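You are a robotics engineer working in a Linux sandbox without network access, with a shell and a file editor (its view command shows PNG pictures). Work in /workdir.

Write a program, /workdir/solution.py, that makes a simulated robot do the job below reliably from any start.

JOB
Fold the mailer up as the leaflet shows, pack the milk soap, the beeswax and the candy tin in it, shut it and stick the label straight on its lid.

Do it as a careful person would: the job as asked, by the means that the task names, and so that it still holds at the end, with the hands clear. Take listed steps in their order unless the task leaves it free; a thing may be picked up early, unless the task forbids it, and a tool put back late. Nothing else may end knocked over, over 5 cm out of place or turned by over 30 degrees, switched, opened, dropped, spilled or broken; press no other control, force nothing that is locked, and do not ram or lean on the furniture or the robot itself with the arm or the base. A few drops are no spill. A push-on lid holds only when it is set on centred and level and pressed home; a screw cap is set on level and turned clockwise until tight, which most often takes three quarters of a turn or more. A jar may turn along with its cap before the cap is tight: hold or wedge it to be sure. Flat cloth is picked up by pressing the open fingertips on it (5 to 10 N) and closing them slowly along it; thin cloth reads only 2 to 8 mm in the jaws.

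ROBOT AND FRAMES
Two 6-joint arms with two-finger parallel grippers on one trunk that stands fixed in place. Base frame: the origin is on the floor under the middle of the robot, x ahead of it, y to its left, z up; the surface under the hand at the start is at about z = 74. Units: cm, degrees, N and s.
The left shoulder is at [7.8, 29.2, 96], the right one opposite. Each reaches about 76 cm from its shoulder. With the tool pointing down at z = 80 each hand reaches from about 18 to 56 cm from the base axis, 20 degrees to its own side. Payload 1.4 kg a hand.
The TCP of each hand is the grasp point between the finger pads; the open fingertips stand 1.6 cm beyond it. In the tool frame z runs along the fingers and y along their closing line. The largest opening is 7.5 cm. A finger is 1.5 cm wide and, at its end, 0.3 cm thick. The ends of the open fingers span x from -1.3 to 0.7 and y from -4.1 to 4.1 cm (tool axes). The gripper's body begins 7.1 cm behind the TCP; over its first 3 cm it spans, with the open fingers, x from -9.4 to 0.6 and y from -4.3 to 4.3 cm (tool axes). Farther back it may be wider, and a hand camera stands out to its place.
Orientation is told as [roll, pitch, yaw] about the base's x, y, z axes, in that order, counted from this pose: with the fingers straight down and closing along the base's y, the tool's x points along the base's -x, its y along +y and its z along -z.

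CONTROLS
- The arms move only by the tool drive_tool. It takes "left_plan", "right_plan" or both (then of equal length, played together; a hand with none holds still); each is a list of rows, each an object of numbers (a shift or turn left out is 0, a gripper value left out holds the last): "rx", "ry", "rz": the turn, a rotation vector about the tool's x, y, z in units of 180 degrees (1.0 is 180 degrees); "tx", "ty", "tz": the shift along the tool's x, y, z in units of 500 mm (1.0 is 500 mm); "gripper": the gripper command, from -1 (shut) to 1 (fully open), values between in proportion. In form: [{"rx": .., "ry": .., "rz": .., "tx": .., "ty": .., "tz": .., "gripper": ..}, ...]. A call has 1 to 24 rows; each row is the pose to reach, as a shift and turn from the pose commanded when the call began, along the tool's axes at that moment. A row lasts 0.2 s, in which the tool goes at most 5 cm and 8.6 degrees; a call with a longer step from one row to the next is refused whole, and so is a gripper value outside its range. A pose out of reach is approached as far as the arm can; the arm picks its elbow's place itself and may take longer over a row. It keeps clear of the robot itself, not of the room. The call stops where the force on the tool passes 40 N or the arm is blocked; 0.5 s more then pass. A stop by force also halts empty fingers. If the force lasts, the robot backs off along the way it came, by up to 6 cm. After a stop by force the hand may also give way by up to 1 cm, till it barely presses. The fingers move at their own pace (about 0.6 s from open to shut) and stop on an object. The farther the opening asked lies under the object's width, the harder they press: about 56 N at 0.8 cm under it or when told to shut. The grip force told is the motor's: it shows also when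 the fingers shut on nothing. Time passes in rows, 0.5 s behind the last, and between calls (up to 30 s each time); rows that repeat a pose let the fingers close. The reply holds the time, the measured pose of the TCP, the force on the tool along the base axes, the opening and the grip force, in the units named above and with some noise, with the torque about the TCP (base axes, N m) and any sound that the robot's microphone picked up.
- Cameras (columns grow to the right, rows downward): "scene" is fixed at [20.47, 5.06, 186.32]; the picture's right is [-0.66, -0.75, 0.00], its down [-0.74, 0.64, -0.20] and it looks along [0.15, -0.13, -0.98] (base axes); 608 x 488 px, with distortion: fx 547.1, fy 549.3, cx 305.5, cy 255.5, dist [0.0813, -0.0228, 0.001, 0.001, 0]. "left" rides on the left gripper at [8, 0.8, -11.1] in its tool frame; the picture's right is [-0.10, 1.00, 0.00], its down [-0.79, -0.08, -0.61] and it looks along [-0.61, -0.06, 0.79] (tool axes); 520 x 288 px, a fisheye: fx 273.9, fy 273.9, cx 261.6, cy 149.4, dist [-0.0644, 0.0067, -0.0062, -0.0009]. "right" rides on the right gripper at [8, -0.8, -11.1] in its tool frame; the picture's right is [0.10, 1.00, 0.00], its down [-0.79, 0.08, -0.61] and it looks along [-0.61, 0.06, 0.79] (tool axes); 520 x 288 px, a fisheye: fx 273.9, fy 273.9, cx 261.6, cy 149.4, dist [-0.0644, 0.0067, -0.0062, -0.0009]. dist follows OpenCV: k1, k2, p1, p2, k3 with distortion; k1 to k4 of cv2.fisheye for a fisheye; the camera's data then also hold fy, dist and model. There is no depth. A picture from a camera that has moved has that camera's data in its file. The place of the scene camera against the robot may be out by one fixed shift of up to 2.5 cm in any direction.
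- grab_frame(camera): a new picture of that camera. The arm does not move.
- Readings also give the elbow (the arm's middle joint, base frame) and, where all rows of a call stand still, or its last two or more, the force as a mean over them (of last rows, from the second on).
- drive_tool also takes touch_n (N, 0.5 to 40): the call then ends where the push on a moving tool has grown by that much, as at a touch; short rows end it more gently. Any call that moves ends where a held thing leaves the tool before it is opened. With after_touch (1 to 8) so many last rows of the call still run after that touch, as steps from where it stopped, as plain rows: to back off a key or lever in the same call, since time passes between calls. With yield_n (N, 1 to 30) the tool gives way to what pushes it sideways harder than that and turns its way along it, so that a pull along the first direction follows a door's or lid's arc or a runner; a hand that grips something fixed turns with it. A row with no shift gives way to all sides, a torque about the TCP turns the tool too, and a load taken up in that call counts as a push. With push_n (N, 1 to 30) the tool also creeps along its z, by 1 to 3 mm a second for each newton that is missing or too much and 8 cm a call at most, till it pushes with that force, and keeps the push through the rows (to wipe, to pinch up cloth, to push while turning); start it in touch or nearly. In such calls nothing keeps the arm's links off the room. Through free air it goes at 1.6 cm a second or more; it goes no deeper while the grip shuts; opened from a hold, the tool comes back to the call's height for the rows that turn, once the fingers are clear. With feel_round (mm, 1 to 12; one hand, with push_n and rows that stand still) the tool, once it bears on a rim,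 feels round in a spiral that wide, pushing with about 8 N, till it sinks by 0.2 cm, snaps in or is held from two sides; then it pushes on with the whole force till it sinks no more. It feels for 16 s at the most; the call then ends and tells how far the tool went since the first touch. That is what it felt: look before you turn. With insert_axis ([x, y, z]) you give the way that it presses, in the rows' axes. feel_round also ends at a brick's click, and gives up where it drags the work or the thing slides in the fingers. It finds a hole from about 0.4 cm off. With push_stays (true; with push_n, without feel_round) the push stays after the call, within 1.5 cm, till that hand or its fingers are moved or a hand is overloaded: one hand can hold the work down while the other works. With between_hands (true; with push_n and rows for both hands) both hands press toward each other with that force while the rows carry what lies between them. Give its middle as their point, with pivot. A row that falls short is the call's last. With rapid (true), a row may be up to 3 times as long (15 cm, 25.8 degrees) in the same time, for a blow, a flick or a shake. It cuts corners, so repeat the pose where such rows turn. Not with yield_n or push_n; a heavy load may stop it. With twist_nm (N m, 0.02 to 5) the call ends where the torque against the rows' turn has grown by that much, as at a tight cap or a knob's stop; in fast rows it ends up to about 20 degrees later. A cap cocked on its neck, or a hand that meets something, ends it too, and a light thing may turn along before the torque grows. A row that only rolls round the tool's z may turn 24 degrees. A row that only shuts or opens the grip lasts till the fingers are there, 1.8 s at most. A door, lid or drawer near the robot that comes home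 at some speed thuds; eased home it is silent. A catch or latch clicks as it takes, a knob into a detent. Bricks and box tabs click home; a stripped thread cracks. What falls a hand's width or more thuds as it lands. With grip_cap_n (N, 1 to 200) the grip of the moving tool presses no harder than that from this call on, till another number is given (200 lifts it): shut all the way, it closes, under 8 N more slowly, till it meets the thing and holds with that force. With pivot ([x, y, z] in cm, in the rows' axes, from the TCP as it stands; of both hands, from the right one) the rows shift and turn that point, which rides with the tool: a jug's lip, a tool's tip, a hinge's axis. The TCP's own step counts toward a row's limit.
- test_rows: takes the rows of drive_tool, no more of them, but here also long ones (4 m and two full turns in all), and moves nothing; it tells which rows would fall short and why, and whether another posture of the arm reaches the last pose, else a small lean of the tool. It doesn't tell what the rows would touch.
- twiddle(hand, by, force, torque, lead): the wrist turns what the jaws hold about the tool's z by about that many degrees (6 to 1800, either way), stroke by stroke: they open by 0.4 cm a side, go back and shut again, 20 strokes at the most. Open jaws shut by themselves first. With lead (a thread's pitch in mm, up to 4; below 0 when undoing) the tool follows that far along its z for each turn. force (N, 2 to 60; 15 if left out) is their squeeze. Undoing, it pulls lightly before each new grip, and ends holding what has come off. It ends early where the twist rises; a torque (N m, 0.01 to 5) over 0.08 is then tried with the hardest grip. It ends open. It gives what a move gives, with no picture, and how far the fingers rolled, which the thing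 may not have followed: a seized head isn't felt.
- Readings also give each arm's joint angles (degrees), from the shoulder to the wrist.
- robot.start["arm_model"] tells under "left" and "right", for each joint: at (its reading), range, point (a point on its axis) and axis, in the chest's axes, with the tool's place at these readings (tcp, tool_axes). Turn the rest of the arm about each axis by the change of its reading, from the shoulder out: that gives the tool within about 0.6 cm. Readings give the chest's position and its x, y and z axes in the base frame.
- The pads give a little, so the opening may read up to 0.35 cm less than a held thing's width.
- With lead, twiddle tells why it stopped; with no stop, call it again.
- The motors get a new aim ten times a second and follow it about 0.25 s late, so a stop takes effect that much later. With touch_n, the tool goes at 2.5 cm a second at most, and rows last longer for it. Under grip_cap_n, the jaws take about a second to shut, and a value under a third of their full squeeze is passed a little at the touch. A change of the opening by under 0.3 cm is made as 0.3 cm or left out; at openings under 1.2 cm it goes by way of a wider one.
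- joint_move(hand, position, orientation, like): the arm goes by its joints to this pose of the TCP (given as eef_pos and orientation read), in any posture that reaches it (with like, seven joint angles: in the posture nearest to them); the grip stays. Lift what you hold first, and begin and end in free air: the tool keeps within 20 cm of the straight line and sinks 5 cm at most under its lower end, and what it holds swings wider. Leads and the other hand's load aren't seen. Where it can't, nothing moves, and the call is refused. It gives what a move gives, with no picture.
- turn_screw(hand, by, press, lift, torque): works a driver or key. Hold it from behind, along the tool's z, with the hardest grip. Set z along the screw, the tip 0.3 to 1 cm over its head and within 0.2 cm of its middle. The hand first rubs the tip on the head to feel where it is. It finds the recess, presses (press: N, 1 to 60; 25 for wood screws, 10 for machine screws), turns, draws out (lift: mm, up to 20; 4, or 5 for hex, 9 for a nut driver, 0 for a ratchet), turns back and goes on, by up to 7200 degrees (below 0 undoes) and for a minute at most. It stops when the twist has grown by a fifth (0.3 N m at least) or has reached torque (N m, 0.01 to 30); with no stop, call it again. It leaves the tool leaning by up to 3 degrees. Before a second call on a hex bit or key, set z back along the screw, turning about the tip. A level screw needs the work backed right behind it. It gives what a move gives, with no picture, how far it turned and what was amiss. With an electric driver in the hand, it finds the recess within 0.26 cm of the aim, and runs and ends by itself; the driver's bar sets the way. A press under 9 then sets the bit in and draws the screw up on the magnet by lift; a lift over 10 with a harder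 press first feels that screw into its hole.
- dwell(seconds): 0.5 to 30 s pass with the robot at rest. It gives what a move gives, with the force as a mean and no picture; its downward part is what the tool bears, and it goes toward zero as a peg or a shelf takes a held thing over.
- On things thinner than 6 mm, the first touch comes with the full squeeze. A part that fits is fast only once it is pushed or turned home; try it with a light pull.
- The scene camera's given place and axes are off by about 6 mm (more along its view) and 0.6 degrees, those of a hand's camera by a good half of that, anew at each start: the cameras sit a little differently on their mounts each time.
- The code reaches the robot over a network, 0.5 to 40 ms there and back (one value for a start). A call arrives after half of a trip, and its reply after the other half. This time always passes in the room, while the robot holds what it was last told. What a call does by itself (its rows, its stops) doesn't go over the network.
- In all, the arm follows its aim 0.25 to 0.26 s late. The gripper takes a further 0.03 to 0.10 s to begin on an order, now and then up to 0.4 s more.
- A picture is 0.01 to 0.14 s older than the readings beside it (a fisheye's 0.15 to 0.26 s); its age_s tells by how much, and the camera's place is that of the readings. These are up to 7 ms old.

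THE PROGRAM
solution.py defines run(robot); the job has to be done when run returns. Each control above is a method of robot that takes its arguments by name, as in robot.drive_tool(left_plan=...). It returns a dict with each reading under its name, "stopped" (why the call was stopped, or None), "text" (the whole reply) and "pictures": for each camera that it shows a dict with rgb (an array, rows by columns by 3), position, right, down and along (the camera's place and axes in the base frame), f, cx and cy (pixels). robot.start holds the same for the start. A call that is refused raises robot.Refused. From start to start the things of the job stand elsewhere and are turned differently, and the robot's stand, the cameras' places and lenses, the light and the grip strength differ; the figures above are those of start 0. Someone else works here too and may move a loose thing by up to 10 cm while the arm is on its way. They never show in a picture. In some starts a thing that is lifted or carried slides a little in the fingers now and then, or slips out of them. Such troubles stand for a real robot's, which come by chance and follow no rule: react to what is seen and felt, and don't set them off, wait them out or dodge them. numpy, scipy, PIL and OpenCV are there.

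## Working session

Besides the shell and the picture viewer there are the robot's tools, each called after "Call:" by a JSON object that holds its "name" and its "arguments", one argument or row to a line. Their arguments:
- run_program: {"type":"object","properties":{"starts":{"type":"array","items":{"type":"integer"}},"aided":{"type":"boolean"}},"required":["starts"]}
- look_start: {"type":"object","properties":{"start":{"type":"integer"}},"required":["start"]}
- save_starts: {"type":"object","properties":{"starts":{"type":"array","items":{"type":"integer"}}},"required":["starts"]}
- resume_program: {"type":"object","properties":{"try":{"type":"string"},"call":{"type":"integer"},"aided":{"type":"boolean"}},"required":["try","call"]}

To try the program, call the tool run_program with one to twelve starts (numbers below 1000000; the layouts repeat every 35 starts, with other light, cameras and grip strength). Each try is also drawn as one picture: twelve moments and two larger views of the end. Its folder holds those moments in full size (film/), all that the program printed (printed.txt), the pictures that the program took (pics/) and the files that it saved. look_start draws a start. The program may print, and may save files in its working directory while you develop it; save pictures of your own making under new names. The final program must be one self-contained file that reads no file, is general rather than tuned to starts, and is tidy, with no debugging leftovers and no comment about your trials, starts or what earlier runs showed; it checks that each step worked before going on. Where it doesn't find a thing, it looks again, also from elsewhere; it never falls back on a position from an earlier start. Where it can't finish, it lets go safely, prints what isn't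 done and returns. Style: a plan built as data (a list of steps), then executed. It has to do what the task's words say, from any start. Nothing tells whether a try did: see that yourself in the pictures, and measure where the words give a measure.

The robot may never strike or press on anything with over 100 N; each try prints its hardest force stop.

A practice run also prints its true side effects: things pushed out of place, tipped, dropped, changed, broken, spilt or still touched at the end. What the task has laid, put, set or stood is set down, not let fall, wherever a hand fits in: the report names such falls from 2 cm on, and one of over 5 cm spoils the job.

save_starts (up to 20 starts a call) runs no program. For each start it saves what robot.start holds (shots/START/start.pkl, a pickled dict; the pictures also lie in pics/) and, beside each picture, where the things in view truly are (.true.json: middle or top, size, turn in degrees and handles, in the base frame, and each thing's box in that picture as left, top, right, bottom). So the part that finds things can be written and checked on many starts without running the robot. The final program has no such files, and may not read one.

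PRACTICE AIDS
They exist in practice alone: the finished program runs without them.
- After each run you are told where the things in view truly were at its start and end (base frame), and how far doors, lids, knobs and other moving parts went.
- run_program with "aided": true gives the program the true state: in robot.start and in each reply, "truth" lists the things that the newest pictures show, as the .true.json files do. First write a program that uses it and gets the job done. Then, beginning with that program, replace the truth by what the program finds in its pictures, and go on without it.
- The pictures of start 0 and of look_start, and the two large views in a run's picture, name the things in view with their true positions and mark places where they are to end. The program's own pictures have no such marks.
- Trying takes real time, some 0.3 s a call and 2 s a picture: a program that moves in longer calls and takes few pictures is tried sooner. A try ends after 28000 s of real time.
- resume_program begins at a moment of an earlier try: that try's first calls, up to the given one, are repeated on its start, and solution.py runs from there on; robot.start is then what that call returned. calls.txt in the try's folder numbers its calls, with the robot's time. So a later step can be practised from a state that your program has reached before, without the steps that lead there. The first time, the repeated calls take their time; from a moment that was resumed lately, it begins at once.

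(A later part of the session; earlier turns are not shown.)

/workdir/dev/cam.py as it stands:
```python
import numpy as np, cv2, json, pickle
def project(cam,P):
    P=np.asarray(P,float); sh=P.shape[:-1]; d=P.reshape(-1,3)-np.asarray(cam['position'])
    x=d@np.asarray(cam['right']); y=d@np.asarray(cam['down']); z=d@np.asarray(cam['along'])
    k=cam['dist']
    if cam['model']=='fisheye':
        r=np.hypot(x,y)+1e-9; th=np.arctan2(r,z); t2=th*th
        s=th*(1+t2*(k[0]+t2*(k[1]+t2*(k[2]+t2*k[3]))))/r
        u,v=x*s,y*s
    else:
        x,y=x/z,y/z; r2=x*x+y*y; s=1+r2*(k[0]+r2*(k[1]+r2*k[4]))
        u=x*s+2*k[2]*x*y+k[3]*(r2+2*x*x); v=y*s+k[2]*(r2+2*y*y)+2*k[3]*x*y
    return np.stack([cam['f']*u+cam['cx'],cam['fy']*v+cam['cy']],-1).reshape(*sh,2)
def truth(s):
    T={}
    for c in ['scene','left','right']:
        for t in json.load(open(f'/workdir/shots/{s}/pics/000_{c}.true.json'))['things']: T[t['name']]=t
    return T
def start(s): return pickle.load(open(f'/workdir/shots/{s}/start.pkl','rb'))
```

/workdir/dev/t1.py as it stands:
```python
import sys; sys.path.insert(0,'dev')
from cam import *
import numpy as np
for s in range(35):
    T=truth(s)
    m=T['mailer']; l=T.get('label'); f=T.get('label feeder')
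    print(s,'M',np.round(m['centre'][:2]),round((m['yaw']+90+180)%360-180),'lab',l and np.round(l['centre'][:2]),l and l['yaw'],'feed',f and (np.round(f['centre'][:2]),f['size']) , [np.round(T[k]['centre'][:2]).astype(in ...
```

Call:
{"name": "resume_program", "arguments": {
  "try": "040_start28",
  "call": 208,
  "aided": true
}}

```text
start 28: the program ran to its end; ended at 510 s after 45 calls; force stops 0; side effects: none; picture: runs/043_start28/film.png
truly, at the start (base frame, cm): mailer middle [38.9, -1.3, 74.1], turned -99.0 degrees; milk soap middle [42.3, 24.6, 75.0], turned -20.0 degrees; mailer inside top [39.3, -1.3, 74.3], turned -99.0 degrees; beeswax middle [56.7, 21.8, 74.8], turned -180.0 degrees; candy tin middle [59.3, 37.0, 74.9], turned -98.0 degrees; label middle [55.8, -31.3, 81.5], turned -74.0 degrees; mailer right inner wall middle [35.9, -20.8, 74.1], turned to 0.0 degrees (shut 90.0, open 0.0); mailer right wall top middle [36.5, -17.3, 74.1], turned to 0.0 degrees (shut 90.0, open 0.0); mailer right outer wall middle [37.0, -13.7, 74.1], turned to -0.0 degrees (shut 90.0, open 0.0); label feeder middle [59.4, -30.2, 77.7], turned -74.0 degrees; mailer right front ear middle [28.5, -11.3, 74.1], turned to -0.0 degrees (shut 90.0, open 0.0); mailer right back ear middle [45.8, -14.0, 74.1], turned to 0.0 degrees (shut 90.0, open 0.0)
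truly, at the end (base frame, cm): mailer middle [39.8, -24.0, 74.1], turned -123.0 degrees; milk soap middle [35.6, 35.0, 75.0], turned -4.0 degrees; beeswax middle [39.1, -24.4, 75.1], turned 143.0 degrees; candy tin middle [56.4, 37.5, 74.9], turned -68.0 degrees; label middle [55.8, -31.3, 81.5], turned -74.0 degrees; mailer right lid wing middle [35.2, -30.9, 82.2], turned to 88.2 degrees (shut 90.0, open 0.0); mailer right wall top middle [34.9, -31.6, 80.7], turned to 88.5 degrees (shut 90.0, open 0.0); mailer right outer wall middle [34.7, -31.9, 77.4], turned to 89.6 degrees (shut 90.0, open 0.0); mailer tuck flap middle [35.8, -21.4, 89.6], turned to -6.7 degrees (shut 90.0, open 0.0); mailer right inner wall middle [35.1, -31.3, 77.5], turned to 90.9 degrees (shut 90.0, open 0.0); mailer lid middle [41.0, -24.8, 84.1], turned to 51.4 degrees (shut 90.0, open 0.0); mailer front wall middle [35.1, -20.9, 77.4], turned to 90.2 degrees (shut 90.0, open 0.0); mailer back wall middle [44.6, -27.1, 77.4], turned to 89.7 degrees (shut 90.0, open 0.0); mailer left lid wing middle [44.3, -17.0, 82.2], turned to 88.2 degrees (shut 90.0, open 0.0); mailer left wall top middle [44.8, -16.5, 80.6], turned to 93.5 degrees (shut 90.0, open 0.0); mailer left inner wall middle [44.6, -16.8, 77.4], turned to 85.9 degrees (shut 90.0, open 0.0)
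truly, parts that move: mailer right inner wall turns from 90 (shut) to 0 (open) degrees: 0 at the start, 0 to 90.9 on the way, 90.9 at the end; mailer right wall top turns from 90 (shut) to 0 (open) degrees: 0 at the start, 0 to 88.5 on the way, 88.5 at the end; mailer right outer wall turns from 90 (shut) to 0 (open) degrees: -0 at the start, -0 to 89.6 on the way, 89.6 at the end; mailer right front ear turns from 90 (shut) to 0 (open) degrees: -0 at the start, -0 to 89.5 on the way, 89.5 at the end; mailer right back ear turns from 90 (shut) to 0 (open) degrees: 0 at the start, 0 to 0 on the way, 0 at the end; mailer left wall top turns from 90 (shut) to 0 (open) degrees: 88.3 at the start, 88.3 to 94.5 on the way, 93.5 at the end; mailer left outer wall turns from 90 (shut) to 0 (open) degrees: 89.6 at the start, 89.6 to 90.2 on the way, 89.6 at the end; mailer left inner wall turns from 90 (shut) to 0 (open) degrees: 91 at the start, 85.8 to 91.1 on the way, 85.9 at the end
-3.3 -0.5 10.5] err [ 0.6 -0.5  0.1] F [-0.  1.  2.] w 4.65 | M [44.0, 2.1, 74.1] -2.0 t0 back 90 front 90 inL 86 inR 91 lid 45 outL 90 outR 90 topL 94 topR 88 tuck 122 wingL 88 wingR 88
 l at [-3.7  7.2  6.1] err [-0.2  0.3 -0.3] F [-3. -0. 14.] w 0.0 | M [44.0, 2.1, 74.1] -2.0 t0 back 90 front 90 inL 86 inR 91 lid 45 outL 90 outR 90 topL 94 topR 88 tuck 122 wingL 88 wingR 88
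| M [45.9, 2.4, 74.1] 0.0 t0 back 90 front 90 inL 86 inR 91 lid 42 outL 90 outR 90 topL 94 topR 88 tuck 113 wingL 88 wingR 88
49 124 r at [-1.6  0.3 11.1] err [1.7 0.3 1.4] F [1. 2. 2.] w 4.12 | M [46.3, 2.6, 74.1] 0.0 t0 back 90 front 90 inL 86 inR 91 lid 42 outL 90 outR 90 topL 94 topR 88 tuck 115 wingL 88 wingR 88
56 124 r at [-1.8  0.5 10.3] err [1.8 0.5 1.8] F [1. 1. 1.] w 4.12 | M [46.5, 2.7, 74.1] 0.0 t0 back 90 front 90 inL 86 inR 91 lid 47 outL 90 outR 90 topL 94 topR 88 tuck 115 wingL 88 wingR 88
62 122 r at [-1.9  0.6  9.6] err [2.  0.6 2. ] F [1. 1. 2.] w 4.45 | M [46.6, 2.7, 74.1] 0.0 t0 back 91 front 90 inL 86 inR 91 lid 49 outL 90 outR 90 topL 94 topR 88 tuck 115 wingL 88 wingR 88
68 118 r at [-2.2  0.6  8.9] err [2.  0.6 2.3] F [ 1. -0.  2.] w 4.79 | M [46.7, 2.7, 74.1] 0.0 t0 back 91 front 90 inL 86 inR 91 lid 51 outL 90 outR 90 topL 94 topR 88 tuck 113 wingL 88 wingR 88
| M [46.8, 2.7, 74.1] 0.0 t0 back 91 feR 90 front 90 inL 86 inR 91 lid 48 outL 90 outR 90 topL 94 topR 88 tuck 86 wingL 88 wingR 88
| M [44.8, 2.2, 74.1] -3.0 t0 back 91 feR 90 front 90 inL 86 inR 91 lid 33 outL 90 outR 90 topL 94 topR 88 tuck 66 wingL 87 wingR 87
| M [44.3, -4.2, 74.2] -78.0 t0 back 91 feR 90 front 90 inL 86 inR 91 lid 80 outL 90 outR 90 topL 94 topR 88 tuck -35 wingL 89 wingR 89
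press r at [-3.5  0.4  7.8] err [0.3 0.4 1. ] F [ 0. -0. 10.] w 5.07 | M [44.1, -5.1, 74.1] -80.0 t0 back 91 feR 90 front 90 inL 86 inR 91 lid 89 outL 90 outR 90 topL 94 topR 88 tuck -35 wingL 89 wingR 89
press r at [-3.6  0.2  7.6] err [0.2 0.2 0.8] F [ 0.  1. 22.] w 5.07 | M [44.1, -5.1, 74.1] -80.0 t0 back 91 feR 90 front 90 inL 86 inR 91 lid 89 outL 90 outR 90 topL 94 topR 88 tuck -35 wingL 89 wingR 89
| M [43.6, -5.4, 74.1] -80.0 t0 back 91 feR 90 front 90 inL 86 inR 91 lid 70 outL 90 outR 90 topL 94 topR 88 tuck -14 wingL 89 wingR 89
| M [39.8, -24.0, 74.1] -33.0 t0 back 90 feR 90 front 90 inL 86 inR 91 lid 51 outL 90 outR 90 topL 94 topR 88 tuck -7 wingL 88 wingR 88
| M [39.8, -24.0, 74.1] -33.0 t0 back 90 feR 90 front 90 inL 86 inR 91 lid 51 outL 90 outR 90 topL 94 topR 88 tuck -7 wingL 88 wingR 88
```

```bash
cd /workdir; cut -c1-230 runs/043_start28/printed.txt | sed 's/outL 90 outR 90//; s/front 90//; s/inR 91//; s/topR 88//'; ls runs/043_start28/ runs/043_start28/pics runs/043_start28/film
```

```text
| M [43.9, 2.3, 74.1] 0.0 t0 inL 91   topL 88 
wing l at [ 6.4 11.9 13. ] err [ 0.1 -0.2  0.1] F [-3. -0.  0.] w 0.22 | M [43.7, 2.3, 74.4] 0.0 t2 inL 91  lid -2  topL 88 
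 r at [  6.4 -12.   12.8] err [ 0.1  0.1 -0.1] F [-3. -1.  1.] w 0.22 | M [43.7, 2.3, 74.4] 0.0 t2 inL 91  lid -2  topL 88 
45 -2 l at [ 3.3 10.8 13.2] err [ 0.  -0.2  0.1] F [2. 0. 2.] w 0.22 | M [44.0, 2.0, 74.2] 2.0 t0 inL 91  lid -2  topL 88  wingL 42 wingR 46
 r at [  3.4 -11.   12.8] err [ 0.1 -0.  -0.3] F [ 3. -0. -1.] w 0.22 | M [44.0, 2.0, 74.2] 2.0 t0 inL 91  lid -2  topL 88  wingL 42 wingR 46
97 16 l at [ 0.4  7.6 12. ] err [ 0.1 -0.1  0.4] F [ 0. -0.  2.] w 0.22 | M [44.1, 2.3, 74.2] 0.0 t1 inL 91  lid 13  topL 88  wingL 95 wingR 96
 r at [ 0.  -7.8 11.4] err [-0.3 -0.1 -0.2] F [-0. -1.  1.] w 0.22 | M [44.1, 2.3, 74.2] 0.0 t1 inL 91  lid 13  topL 88  wingL 95 wingR 96
96 30 l at [-0.6  7.6 10.5] err [ 0.1 -0.2  0.4] F [-0. -1.  2.] w 0.22 | M [44.2, 2.3, 74.2] -1.0 t1 inL 91  lid 27  topL 88  wingL 95 wingR 95
 r at [-1.  -7.9 10. ] err [-0.2 -0.1 -0.1] F [1. 0. 1.] w 0.22 | M [44.2, 2.3, 74.2] -1.0 t1 inL 91  lid 27  topL 88  wingL 95 wingR 95
92 42 l at [-1.4  8.1  9.1] err [-0.   0.   0.4] F [-0.  0.  4.] w 0.22 | M [44.2, 2.4, 74.2] 0.0 t1  inL 91  lid 39  topL 88  wingL 91 wingR 91
 r at [-1.4 -8.1  8.6] err [-0.1 -0.  -0. ] F [1. 1. 1.] w 0.22 | M [44.2, 2.4, 74.2] 0.0 t1  inL 91  lid 39  topL 88  wingL 91 wingR 91
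out r at [-5.5 -7.9  9.7] err [0.2 0.1 0. ] F [ 0.  1. -2.] w 1.4 | M [44.2, 2.4, 74.2] 0.0 t1  inL 91  lid 39  topL 88  wingL 91 wingR 88
over r at [-4.5 -1.8 19. ] err [0.1 0.2 0.1] F [ 4.  2. -1.] w 2.02 | M [44.3, 2.4, 74.2] 0.0 t1 back 91  inL 91  lid 39  topL 88  wingL 91 wingR 88
out l at [-5.8  8.1 10.1] err [-0.   0.2  0.3] F [ 2. -0. -2.] w 1.4 | M [43.8, 2.2, 74.2] -2.0 t0 back 91  inL 91  lid 38  topL 88  wingL 88 wingR 88
stop l at [-3.8  7.2  6.2] err [-0.3  0.3 -0.2] F [-5.  2. 16.] w 0.0 | M [43.7, 2.1, 74.1] -4.0 t0 back 91  inL 91  lid 37  topL 89  wingL 88 wingR 88
46 8 r at [-6.9 -0.4 16.9] err [-0.6 -0.4 -0.5] F [3. 1. 2.] w 5.94 | M [43.6, 2.0, 74.1] -4.0 t0 back 91  inL 89  lid 47  topL 91  tuck 8 wingL 89 wingR 88
46 22 r at [-7.5 -0.3 15.7] err [-0.6 -0.3 -0.6] F [-0. -1.  5.] w 5.94 | M [43.6, 2.0, 74.1] -4.0 t0 back 91  inL 86  lid 47  topL 94  tuck 23 wingL 89 wingR 88
46 36 r at [-7.7 -0.3 14.3] err [-0.5 -0.3 -0.8] F [-1. -1.  4.] w 5.96 | M [43.6, 2.0, 74.1] -4.0 t0 back 91  inL 86  lid 47  topL 94  tuck 40 wingL 89 wingR 88
46 50 r at [-7.5 -0.4 13. ] err [-0.2 -0.4 -0.9] F [-3. -2.  4.] w 5.96 | M [43.6, 2.0, 74.1] -4.0 t0 back 91  inL 86  lid 47  topL 94  tuck 57 wingL 89 wingR 88
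46 65 r at [-6.8 -0.4 11.9] err [ 0.1 -0.4 -0.7] F [-3. -2.  3.] w 5.57 | M [43.7, 2.0, 74.1] -4.0 t0 back 91  inL 86  lid 47  topL 94  tuck 73 wingL 89 wingR 88
46 80 r at [-6.  -0.5 10.9] err [ 0.2 -0.5 -0.7] F [-4. -2.  4.] w 5.91 | M [43.7, 2.0, 74.1] -4.0 t0 back 91  inL 86  lid 48  topL 94  tuck 90 wingL 89 wingR 88
46 95 r at [-4.9 -0.5 10.4] err [ 0.3 -0.5 -0.4] F [-2. -0.  2.] w 5.63 | M [43.7, 2.0, 74.1] -3.0 t0 back 91  inL 86  lid 48  topL 94  tuck 105 wingL 88 wingR 88
46 112 r at [-3.3 -0.5 10.5] err [ 0.6 -0.5  0.1] F [-0.  1.  2.] w 4.65 | M [44.0, 2.1, 74.1] -2.0 t0 back 90  inL 86  lid 45  topL 94  tuck 122 wingL 88 wingR 88
 l at [-3.7  7.2  6.1] err [-0.2  0.3 -0.3] F [-3. -0. 14.] w 0.0 | M [44.0, 2.1, 74.1] -2.0 t0 back 90  inL 86  lid 45  topL 94  tuck 122 wingL 88 wingR 88
| M [45.9, 2.4, 74.1] 0.0 t0 back 90  inL 86  lid 42  topL 94  tuck 113 wingL 88 wingR 88
49 124 r at [-1.6  0.3 11.1] err [1.7 0.3 1.4] F [1. 2. 2.] w 4.12 | M [46.3, 2.6, 74.1] 0.0 t0 back 90  inL 86  lid 42  topL 94  tuck 115 wingL 88 wingR 88
56 124 r at [-1.8  0.5 10.3] err [1.8 0.5 1.8] F [1. 1. 1.] w 4.12 | M [46.5, 2.7, 74.1] 0.0 t0 back 90  inL 86  lid 47  topL 94  tuck 115 wingL 88 wingR 88
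62 122 r at [-1.9  0.6  9.6] err [2.  0.6 2. ] F [1. 1. 2.] w 4.45 | M [46.6, 2.7, 74.1] 0.0 t0 back 91  inL 86  lid 49  topL 94  tuck 115 wingL 88 wingR 88
68 118 r at [-2.2  0.6  8.9] err [2.  0.6 2.3] F [ 1. -0.  2.] w 4.79 | M [46.7, 2.7, 74.1] 0.0 t0 back 91  inL 86  lid 51  topL 94  tuck 113 wingL 88 wingR 88
| M [46.8, 2.7, 74.1] 0.0 t0 back 91 feR 90  inL 86  lid 48  topL 94  tuck 86 wingL 88 wingR 88
| M [44.8, 2.2, 74.1] -3.0 t0 back 91 feR 90  inL 86  lid 33  topL 94  tuck 66 wingL 87 wingR 87
| M [44.3, -4.2, 74.2] -78.0 t0 back 91 feR 90  inL 86  lid 80  topL 94  tuck -35 wingL 89 wingR 89
press r at [-3.5  0.4  7.8] err [0.3 0.4 1. ] F [ 0. -0. 10.] w 5.07 | M [44.1, -5.1, 74.1] -80.0 t0 back 91 feR 90  inL 86  lid 89  topL 94  tuck -35 wingL 89 wingR 89
press r at [-3.6  0.2  7.6] err [0.2 0.2 0.8] F [ 0.  1. 22.] w 5.07 | M [44.1, -5.1, 74.1] -80.0 t0 back 91 feR 90  inL 86  lid 89  topL 94  tuck -35 wingL 89 wingR 89
| M [43.6, -5.4, 74.1] -80.0 t0 back 91 feR 90  inL 86  lid 70  topL 94  tuck -14 wingL 89 wingR 89
| M [39.8, -24.0, 74.1] -33.0 t0 back 90 feR 90  inL 86  lid 51  topL 94  tuck -7 wingL 88 wingR 88
| M [39.8, -24.0, 74.1] -33.0 t0 back 90 feR 90  inL 86  lid 51  topL 94  tuck -7 wingL 88 wingR 88
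runs/043_start28/:
calls.txt
film
film.png
pics
printed.txt
solution.py

runs/043_start28/film:
00_431s.png
01_431s.png
02_431s.png
03_433s.png
04_458s.png
05_458s.png
06_468s.png
07_468s.png
08_495s.png
09_506s.png
10_506s.png
11_510s.png

runs/043_start28/pics:
254_scene.json
254_scene.png
257_scene.json
257_scene.png
274_left.json
274_left.png
275_scene.json
275_scene.png
289_right.json
289_right.png
300_scene.json
300_scene.png
```

View /workdir/runs/043_start28/film.png

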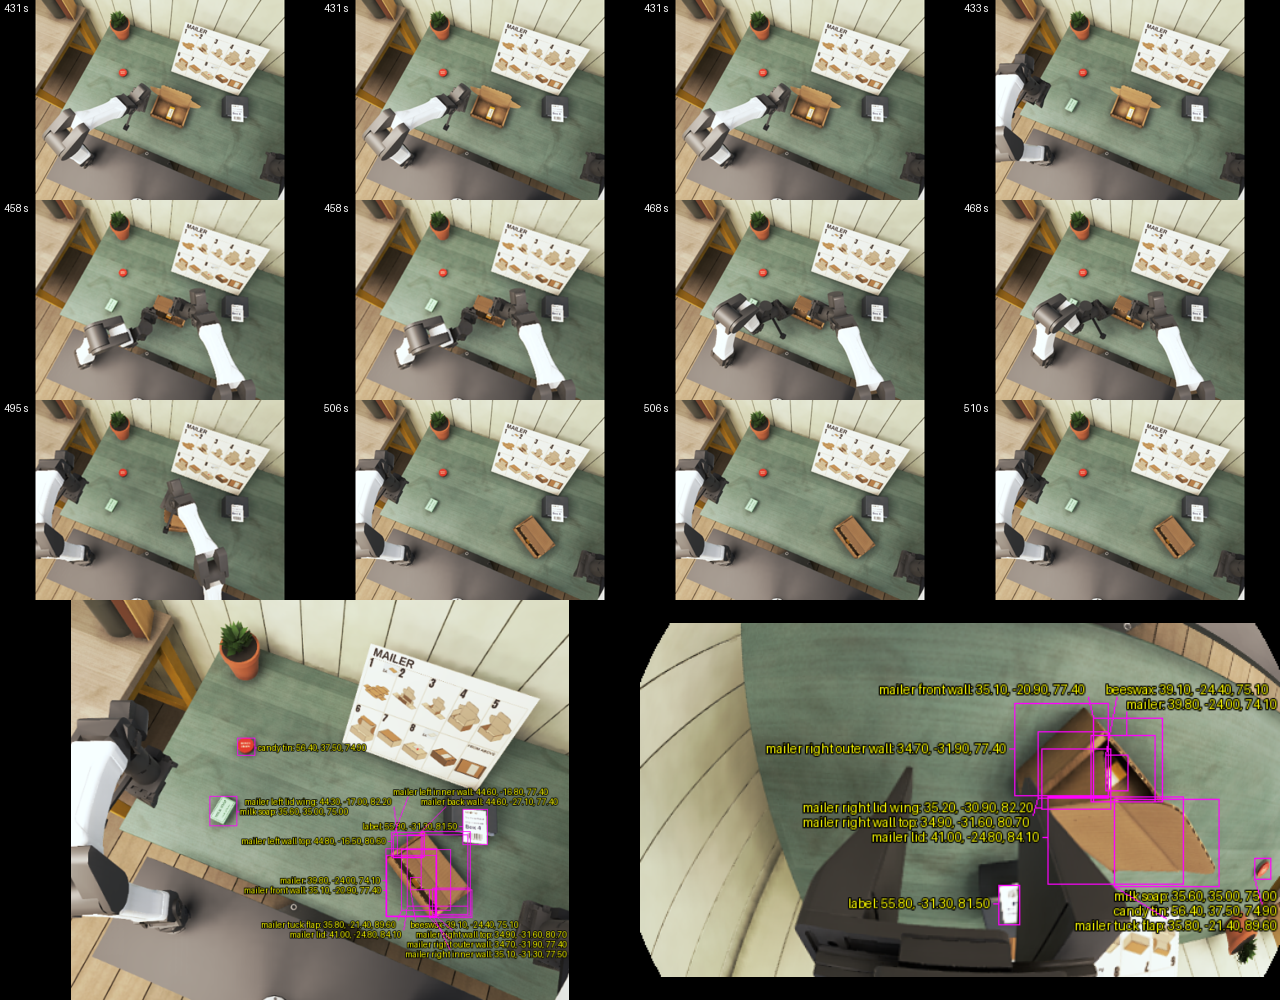

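```bash
cd /workdir
python3 dev/t1.py; python3 - <<'E'
import json,glob
t=json.load(open(glob.glob('/workdir/shots/28/pics/*scene.true.json')[0]))
for x in (t if isinstance(t,list) else t['things']):
    if 'label' in x['name']: print(x)
E
cat dev/ops.py dev/ops2.py dev/ops3.py
```

```text
0 M [33.  0.] 13 lab [ 40. -45.] -114.0 feed None [[46, 26], [62, 18], [34, 39]]
1 M [25. -2.] 14 lab [ 39. -42.] -92.0 feed None [[49, 22], [30, 29], [56, 32]]
2 M [38.  9.] 0 lab [ 59. -28.] -94.0 feed None [[57, 48], [52, 34], [60, 29]]
3 M [45.  5.] -27 lab [ 43. -34.] -103.0 feed None [[46, 32], [64, 24], [49, 43]]
4 M [ 39. -11.] 122 lab [ 42. -41.] -87.0 feed None [[50, 21], [26, 29], [55, 39]]
5 M [32.  1.] -18 lab [ 47. -27.] -87.0 feed None [[27, 38], [37, 32], [38, 48]]
6 M [36. 12.] -13 lab [ 44. -33.] -91.0 feed None [[31, 32], [35, 44], [56, 28]]
7 M [ 33. -16.] 16 lab [ 57. -38.] -92.0 feed None [[27, 39], [45, 18], [49, 36]]
8 M [43.  5.] -11 lab [ 56. -36.] -79.0 feed None [[58, 34], [46, 36], [34, 31]]
9 M [40. -9.] 142 lab [ 55. -42.] -125.0 feed None [[27, 27], [40, 38], [51, 30]]
10 M [39.  4.] 25 lab [ 46. -26.] -96.0 feed None [[36, 37], [40, 27], [48, 31]]
11 M [38. -0.] 65 lab [ 32. -34.] -91.0 feed (array([ 36., -34.]), [12.0, 11.8, 7.5]) [[51, 44], [41, 37], [65, 24]]
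12 M [44.  7.] -35 lab [ 69. -28.] -91.0 feed None [[65, 49], [48, 55], [62, 37]]
13 M [38. 10.] -6 lab [ 49. -20.] -103.0 feed None [[29, 46], [69, 28], [54, 30]]
14 M [39. -8.] 58 lab [ 34. -43.] -72.0 feed (array([ 38., -42.]), [12.0, 11.8, 7.5]) [[41, 47], [46, 35], [50, 24]]
15 M [27. -1.] -13 lab [ 30. -33.] -90.0 feed None [[36, 35], [48, 21], [43, 49]]
16 M [46. 21.] -17 lab [ 63. -23.] -111.0 feed None [[41, 55], [76, 36], [77, 22]]
17 M [30.  7.] 4 lab [ 37. -37.] -59.0 feed None [[41, 41], [48, 49], [46, 33]]
18 M [42. -0.] 122 lab [ 34. -36.] -123.0 feed (array([ 38., -38.]), [12.0, 11.8, 7.5]) [[40, 38], [52, 23], [26, 44]]
19 M [50. -1.] -127 lab [ 47. -38.] -78.0 feed (array([ 51., -37.]), [12.0, 11.8, 7.5]) [[51, 30], [38, 44], [50, 53]]
20 M [40.  5.] -10 lab [ 49. -23.] -52.0 feed None [[44, 39], [64, 44], [58, 24]]
21 M [47. -4.] 7 lab [ 62. -30.] -122.0 feed None [[48, 34], [50, 25], [61, 26]]
22 M [53.  2.] -170 lab [ 38. -33.] -66.0 feed (array([ 42., -31.]), [12.0, 11.8, 7.5]) [[38, 46], [38, 27], [56, 42]]
23 M [35.  4.] -19 lab [ 56. -35.] -60.0 feed None [[37, 42], [54, 45], [58, 24]]
24 M [42. -6.] -30 lab [ 68. -50.] -63.0 feed None [[42, 24], [64, 6], [58, 31]]
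25 M [28.  2.] -14 lab [ 48. -45.] -64.0 feed None [[57, 26], [46, 21], [30, 34]]
26 M [45.  2.] -10 lab [ 51. -34.] -83.0 feed None [[60, 26], [65, 44], [74, 20]]
27 M [36.  7.] 28 lab [ 44. -36.] -56.0 feed (array([ 47., -34.]), [12.0, 11.8, 7.5]) [[40, 27], [64, 35], [41, 44]]
28 M [39. -1.] -9 lab [ 56. -31.] -74.0 feed (array([ 59., -30.]), [12.0, 11.8, 7.5]) [[42, 25], [57, 22], [59, 37]]
29 M [ 41. -16.] -12 lab [ 65. -43.] -109.0 feed None [[45, 18], [64, 27], [34, 4]]
30 M [ 47. -13.] 32 lab [ 67. -46.] -88.0 feed None [[39, 34], [61, 26], [39, 17]]
31 M [44. -6.] 18 lab [ 56. -51.] -66.0 feed None [[59, 18], [56, 29], [68, 19]]
32 M [44.  5.] -22 lab [ 45. -38.] -84.0 feed None [[54, 36], [66, 26], [39, 28]]
33 M [27.  7.] 4 lab [ 46. -30.] -103.0 feed None [[54, 32], [47, 57], [25, 41]]
34 M [37. 10.] -3 lab [ 59. -19.] -105.0 feed None [[52, 33], [42, 42], [31, 37]]
{'name': 'label', 'centre': [55.8, -31.3, 81.5], 'size': [6.0, 9.0, 0.0], 'yaw': -74.0, 'tilt': 0, 'foot_top_z': [81.4, 81.6], 'box': [478, 255, 508, 298]}
{'name': 'label feeder', 'centre': [59.4, -30.2, 77.7], 'size': [12.0, 11.8, 7.5], 'yaw': -74.0, 'tilt': 0, 'foot_top_z': [74.0, 81.5], 'box': [454, 232, 521, 290]}
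def down(p,cam,w=0,F=Z3,tilt=0,az=0):
    c,s=cs(az); return Goal(np.array(p,float),rv([s*tilt,-c*tilt,0])@rv([0,0,cam-180])@R0,w,np.array(F,float),Z3)
def natural(h,p,w=0,F=Z3,roll=0):
    d=np.array(p)[:2]-[6,30 if h=='left' else -30]; az=np.degrees(np.arctan2(d[1],d[0]))
    return down(p,az+180+roll,w,F,np.clip((np.linalg.norm(d)-40)*2.2,0,36),az)
def turn(b,dst,by,k=1,C=3):
    c,Q=b.M; sg={'left':1,'right':-1}
    def G(h,f,out,z,C,N):
        Qf=rv([0,0,by*f])@Q; d=Qf@[6.3*k,14.8,0]*sg[h]
        return natural(h,c+(np.r_[dst,74]-c)*f+d+Qf@[k*out,out,z]*[sg[h],sg[h],1],0,-unit(d)*C-UP*N)
    both=lambda *a,**k:b.go(**{h:[G(h,*x) for x in a] for h in HANDS},**k)
    both((0,1.5,8,0,0),(0,1.5,1.2,0,0)); both((0,1.5,0,0,0),(0,1.5,0,0,3),(0,0,0,C,3),step=.5); b.show('left','in'); b.show('right','in')
    both(*[(f,0,0,C,3) for f in np.linspace(0,1,13)[1:]],step=1.5); b.show('left','turned'); b.show('right','turned')
    both((1,0,0,0,3),(1,.8,0,0,0),(1,.8,2,0,0),step=1); both((1,.8,9,0,0)); b.M=(np.r_[dst,74.],rv([0,0,by])@Q); b.sync()
def hold(b,h,S,u,v=0,tilt=30,f=16,push=0,z=.28,w=7.5,spin=90,lean=0,over=9,**k):
    G=lambda z,F=Z3:S(u,v,z,tilt,lean,spin=spin,w=w,F=F,**k)
    b.do(h,G(over),G(z+1)); b.do(h,G(z),G(z,[push,0,-f]),step=.4)
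def scoop(b,h,S,L,v=0,C=5,lift=1.3):
    """edge lies at u=-L"""
    A=lambda u,z,F,o=(7,0,8):S(u-L,v-.7,z,*o,w=3.8,F=F,finger=-1,x=-.7); F=[C,0,.3]
    b.do(h,A(-1.2,9,Z3))
    for n in range(3):
        b.do(h,A(-1.2,3,Z3),A(-1.2,1.2,Z3)); b.do(h,A(-1.2,0,Z3),A(-1.2,0,[0,0,-4]),A(.1,0,[0,0,-4]),A(.1,0,[C,0,-4]),A(.1,0,F),A(.2,lift,F),step=.4); p0=b.wpose(h); p0=p0[0]+p0[1]@b.aimed[h].off
        b.do(h,A(.2,lift,F,(38,23,-2)),turn=5); p=b.wpose(h); d=(p[0]+p[1]@b.aimed[h].off-p0)@S.B[:,0]; b.show(h,'walk %.1f'%d)
        if d<1.4 or DRY: break
        b.do(h,A(-2,3,Z3))
    b.do(h,S(-L+1.5,v,1.2,48,10,w=3.8,finger=-1),step=.6); b.show(h,'in')
def arc(a,r,t=.45):
    c,s=cs(a); return np.array([-r*c-t*s,r*s-t*c+.14]),np.array([s,0,c])
def wall(b,h,S,v,a0,a1,r,f,tilts,wait=0,back=None,**k):
    def P(a,f=0):
        p,n=arc(a,r); return S(p[0],v,p[1],np.interp(a,*tilts),F=n*f*(a!=a0),**k)
    b.do(h,*([P(a,f) for a in np.linspace(a0,a1,9)] if a0 is not None else [P(140,f*.8),P(a1,f)]),step=1.2,hold=2); b.show(h,'wall %d'%a1)
    if wait: b.last=b.r.dwell(seconds=wait)
    if back is not None: b.do(h,*[P(a) for a in np.linspace(a1,back,6)],step=2)
def A1(b,v=3):
    S=b.side(-5.65,0,1,0); H=b.side(0,0,-1,0)
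    hold(b,'left',H,-10,v,push=2); scoop(b,'right',S,6.45,v)
    b.raise_('left',2,step=1); hold(b,'left',H,-1,v,35,22,2,over=2)
    wall(b,'right',S,v,15,58,4.9,5,([0,60],[48,42]),back=20,w=3.8,finger=-1)
    b.do('right',S(-9,v,2,48,w=3.8,finger=-1),S(-10,v,10,48,w=3.8,finger=-1)); b.raise_('left',8); b.sync(); b.truth()
def A2(b,v=0):
    S=b.side(5.65,0,-1,0); H=b.side(0,0,1,0)
    b.do('left',S(-22,v,10,10,w=3.8)); hold(b,'right',H,-2.5,v,54,22,1,w=0,spin=0)
    scoop(b,'left',S,23.35,v)
    def T(a,f=0):
        k=min(1,a/20); p=on({'back':a,'lid':14*k,'tuck':4*k},'tuck',26.3,0,-.4); c,s=cs(a+16)
        return S(5.65-p[0],v,p[2],np.interp(a,[0,100],[48,25]),w=4.5,finger=-1,F=[f*s,0,f*c])
    b.do('left',*[T(a,1.3) for a in np.linspace(5,110,12)],step=2.5,hold=2); b.show('left','tuck')
    b.do('left',*[T(a) for a in np.linspace(95,48,4)],S(-20,v,21,40,w=4.5,finger=-1),S(-22,v,12,60),S(-12,v,6,62)); b.truth()
    tl=([40,90,135,160],[62,50,25,15])
    wall(b,'left',S,v,32,132,5.3,5.5,tl)
    wall(b,'left',S,v,None,148,5.3,13,tl,wait=6,back=75); b.do('left',S(-9,v,6,45),S(-16,v,12,35)); b.sync(); b.truth()
    G=lambda u,z:H(u,v,z,54); b.do('right',G(-2.5,.3),G(-2.5,1),G(-6,6),G(-16,7),step=2.5)
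def A3(b,v=0):
    S=b.side(-5.65,0,1,0); H=b.side(0,0,-1,0)
    b.do('right',S(-9,v,6,55)); b.do('left',H(-16,v,26,20,25),H(3,v,26,3,20),H(3,v,12,3),H(3,v,3,3)); hold(b,'left',H,-2,v,1,20,2,w=0,spin=0,over=2); b.truth()
    b.do('right',S(-8,v,1,55)); tl=([30,130],[55,48])
    wall(b,'right',S,v,12,130,5.2,5.5,tl)
    wall(b,'right',S,v,None,148,5.2,13,tl,wait=6,back=75); b.do('right',S(-8,v,10,40))
    b.raise_('left',10); b.do('left',H(1,v,26,3,20),H(-16,v+8,28,20,25)); b.sync(); b.truth()
def carry(b,h,dst,by,v=3):
    def G(f,z,w):
        c,Q=b.M; Qf=rv([0,0,by*f])@Q; S=Side(c+(np.r_[dst,74]-c)*f+Qf@[-5.65,0,0],Qf@[1,0,0],Qf@[0,1 if h=='left' else -1,0])
        return S(-.1*z,v,z,2,28,w=w)
    b.do(h,G(0,9,4),G(0,3.8,4)); b.do(h,G(0,3.8,0),hold=3); b.show(h,'pinch')
    b.do(h,*[G(f,4.6,0) for f in np.linspace(0,1,9)],G(1,3.8,0),step=1.5,turn=5); b.show(h,'carried')
    b.do(h,G(1,3.8,3),hold=2); b.do(h,G(1,10,3)); b.M=(np.r_[dst,74.],rv([0,0,by])@b.M[1]); b.sync()
def ears(b,h):
    sg=1 if h=='left' else -1; S=b.side(0,9*sg,0,-sg); H=b.side(0,0,0,sg)
    hold(b,OTHER[h],H,-2,0,33,16,1,w=5,over=10)
    def E(k,e,f=0,r=4.2,z=3,t=.6):
        c,s=cs(e); n=np.array([s,-k*c,0]); p=np.array([-r*c,k*(5.75-r*s),z])-n*t
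        return S(*p,48,yaw=0 if k>0 else -np.interp(e,[20,100,155],[0,35,55]),F=n*f)
    for k in (-1,1):
        b.do(h,S(-9,k*10,10,48),S(-7,k*11.5,3,48),E(k,-62)); b.do(h,*[E(k,e,2.5) for e in np.linspace(-45,155,12)],step=1.5,hold=12); b.show(h,'ear')
        b.do(h,E(k,120),E(k,75),E(k,65,r=7),step=2.5); b.truth()
    b.do(h,S(-12,0,9,40))
def restore(b,h):
    sg=1 if h=='left' else -1; S=b.side(0,9*sg,0,-sg)
    b.do(h,S(-8,9.5,6,48),S(1,9.5,4.5,48)); b.do(h,S(1,6.2,4.5,48,F=[0,-3,0]),step=1); b.show(h,'front'); b.do(h,S(1,9.5,4.5,48),S(-9,9,10,48)); b.truth()
    b.do(h,S(-9,-11,13,48),S(-2,-11,13,48)); b.do(h,S(-2,-4.5,13,48,F=[0,1,0]),step=1.5); b.show(h,'back'); b.do(h,S(-2,-9,13,48),S(-10,-9,13,48)); b.truth()
def roll(b,h):
    sg=1 if h=='left' else -1; S=b.side(0,9.33*sg,0,-sg); n='L' if sg>0 else 'R'
    scoop(b,h,S,13.47)
    wall(b,h,S,0,8,100,10.5,1.8,([0,100],[48,30]),back=35,w=4.5,finger=-1); b.truth()
    b.do(h,S(-13,0,8,45,w=4.5,finger=-1),S(-17,0,7,60,w=3),S(-12,0,4,60,w=3,finger=1)); b.truth()
    wall(b,h,S,0,25,90,10.5,1.8,([0,100],[60,58]),w=3,finger=1)
    for be,t,w in ((25,58,7.4),(45,54,7.4),(70,46,7.4),(90,38,7.4),(115,28,6.2),(135,18,4.8),(155,8,3.2),(180,0,0)):
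        c,s=cs(be); f=3*min(1,(180-be)/60)
        b.do(h,S(.3+4.6*s-.2*c if be<180 else .35,0,6.6+4.6*c,t,w=w,finger=1,F=[f*c,0,-f*s]),step=1.2,hold=2); b.show(h,'roll %d'%be)
    b.do(h,S(.35,0,2,w=3),hold=3); b.do(h,S(.35,0,10,w=3)); b.truth()
def wallgrip(b,h,M,z=3.8,w=0,F=Z3,v=4):
    c,Q=M; return Side(c+Q@[-5.65,0,0],Q@[1,0,0],Q@[0,1 if h=='left' else -1,0])(0,v,z,0,28,w=w,F=F)
def grab(b,h,dst=None,by=0,f=18):
    c,Q=b.M; G=lambda *a,**k:wallgrip(b,h,*a,**k); g=G(b.M,11,4)
    b.exp(); b.do(h,g._replace(p=g.p+Q@[-2,5 if h=='left' else -5,4]),g,G(b.M,3.8,4)); b.exp('front'); b.do(h,G(b.M),hold=3); b.show(h,'pinch')
    if dst:
        at=lambda f:(c+(np.r_[dst,74]-c)*f,rv([0,0,by*f])@Q)
        b.do(h,*[G(at(f),4.6) for f in np.linspace(0,1,9)],step=1.5,turn=5); b.M=at(1)
    b.do(h,G(b.M),G(b.M,F=[0,0,-f]),step=.5); b.sync(); b.show(h,'held')
def release(b,h):
    g=b.aimed[h]._replace(F=Z3); b.exp('front'); b.do(h,g); b.do(h,g._replace(w=3),hold=2); g=b.aimed[h]; b.do(h,g._replace(p=g.p+UP*7),g._replace(p=g.p+b.M[1]@[-4,6 if h=='left' else -6,11]))
def ears(b,h):
    sg=1 if h=='left' else -1; S=b.side(0,9*sg,0,-sg); n='L' if sg>0 else 'R'
    def E(k,e,f=0,r=4.2,z=3.3,t=.6):
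        c,s=cs(e); n=np.array([s,-k*c,0]); p=np.array([-r*c,k*(5.75-r*s),z])-n*t
        return S(*p,*[np.interp(e,[0,90,155],x) for x in (([50,50,48],[0,0,10],[0,0,0]) if k>0 else ([50,50,38],[0,18,36],[0,-8,-18]))],F=n*f)
    for k,nm in ((-1,'be'+n),(1,'fe'+n)):
        b.exp(); b.do(h,S(-11,k*6,12,48),S(-11,k*11,3,48),E(k,-62)); b.exp(nm,**{nm:85}); b.do(h,*[E(k,e,2.5) for e in np.linspace(-45,155,12)],step=1.5,hold=12); b.show(h,'ear')
        b.do(h,E(k,120),E(k,75),E(k,65,r=7),step=2.5); b.truth()
    b.exp(); b.do(h,S(-12,0,9,45))
def restore(b,h):
    sg=1 if h=='left' else -1; S=b.side(0,9*sg,0,-sg); n='L' if sg>0 else 'R'
    b.exp(back=65); b.do(h,S(-12,-2,9,48),S(-10,-14.5,7,50),S(2,-14.5,7,50)); b.exp('lid','back','tuck','wing'+n,'be'+n,back=88); b.do(h,S(2,-8,5.5,52),S(2,-6,5.5,52,F=[0,2.5,0]),step=1.5,hold=3); b.show(h,'back'); b.do(h,S(2,-8.5,5.5,52),S(-10,-9,7,52)); b.truth()
    if b.ang['back']<80 and not DRY: raise SystemExit
def roll(b,h):
    sg=1 if h=='left' else -1; S=b.side(0,9.33*sg,0,-sg); n='L' if sg>0 else 'R'
    b.exp('out'+n,'top'+n,'in'+n); scoop(b,h,S,13.47,1.5)
    wall(b,h,S,1,8,100,10.5,1.8,([0,100],[48,30]),back=35,w=4.5,finger=-1,lean=22); b.truth()
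    b.do(h,S(-13,1,8,45,22,w=4.5,finger=-1),S(-17,1,7,58,22,w=3),S(-12,1,4,58,22,w=3,finger=1)); b.truth()
    wall(b,h,S,1,25,90,10.5,1.8,([0,100],[58,58]),w=3,finger=1,lean=22)
    for be,t,w in ((25,58,7.4),(45,54,7.4),(70,46,7.4),(90,38,7.4),(115,28,6.2),(135,18,4.8),(155,8,3.2),(180,0,0)):
        c,s=cs(be); f=3*min(1,(180-be)/60)
        b.do(h,S(.3+4.6*s-.2*c if be<180 else .35,1,6.6+4.6*c,t,26,w=w,finger=1,F=[f*c,0,-f*s]),step=1.2,hold=2); b.show(h,'roll %d'%be)
    b.look(h); b.do(h,b.aimed[h]._replace(w=3),hold=2); b.do(h,S(.35,4,10,0,26,w=3),S(-10,6,14,10,20,w=3)); b.truth(); b.exp(**{'out'+n:90,'top'+n:90,'in'+n:90})
```

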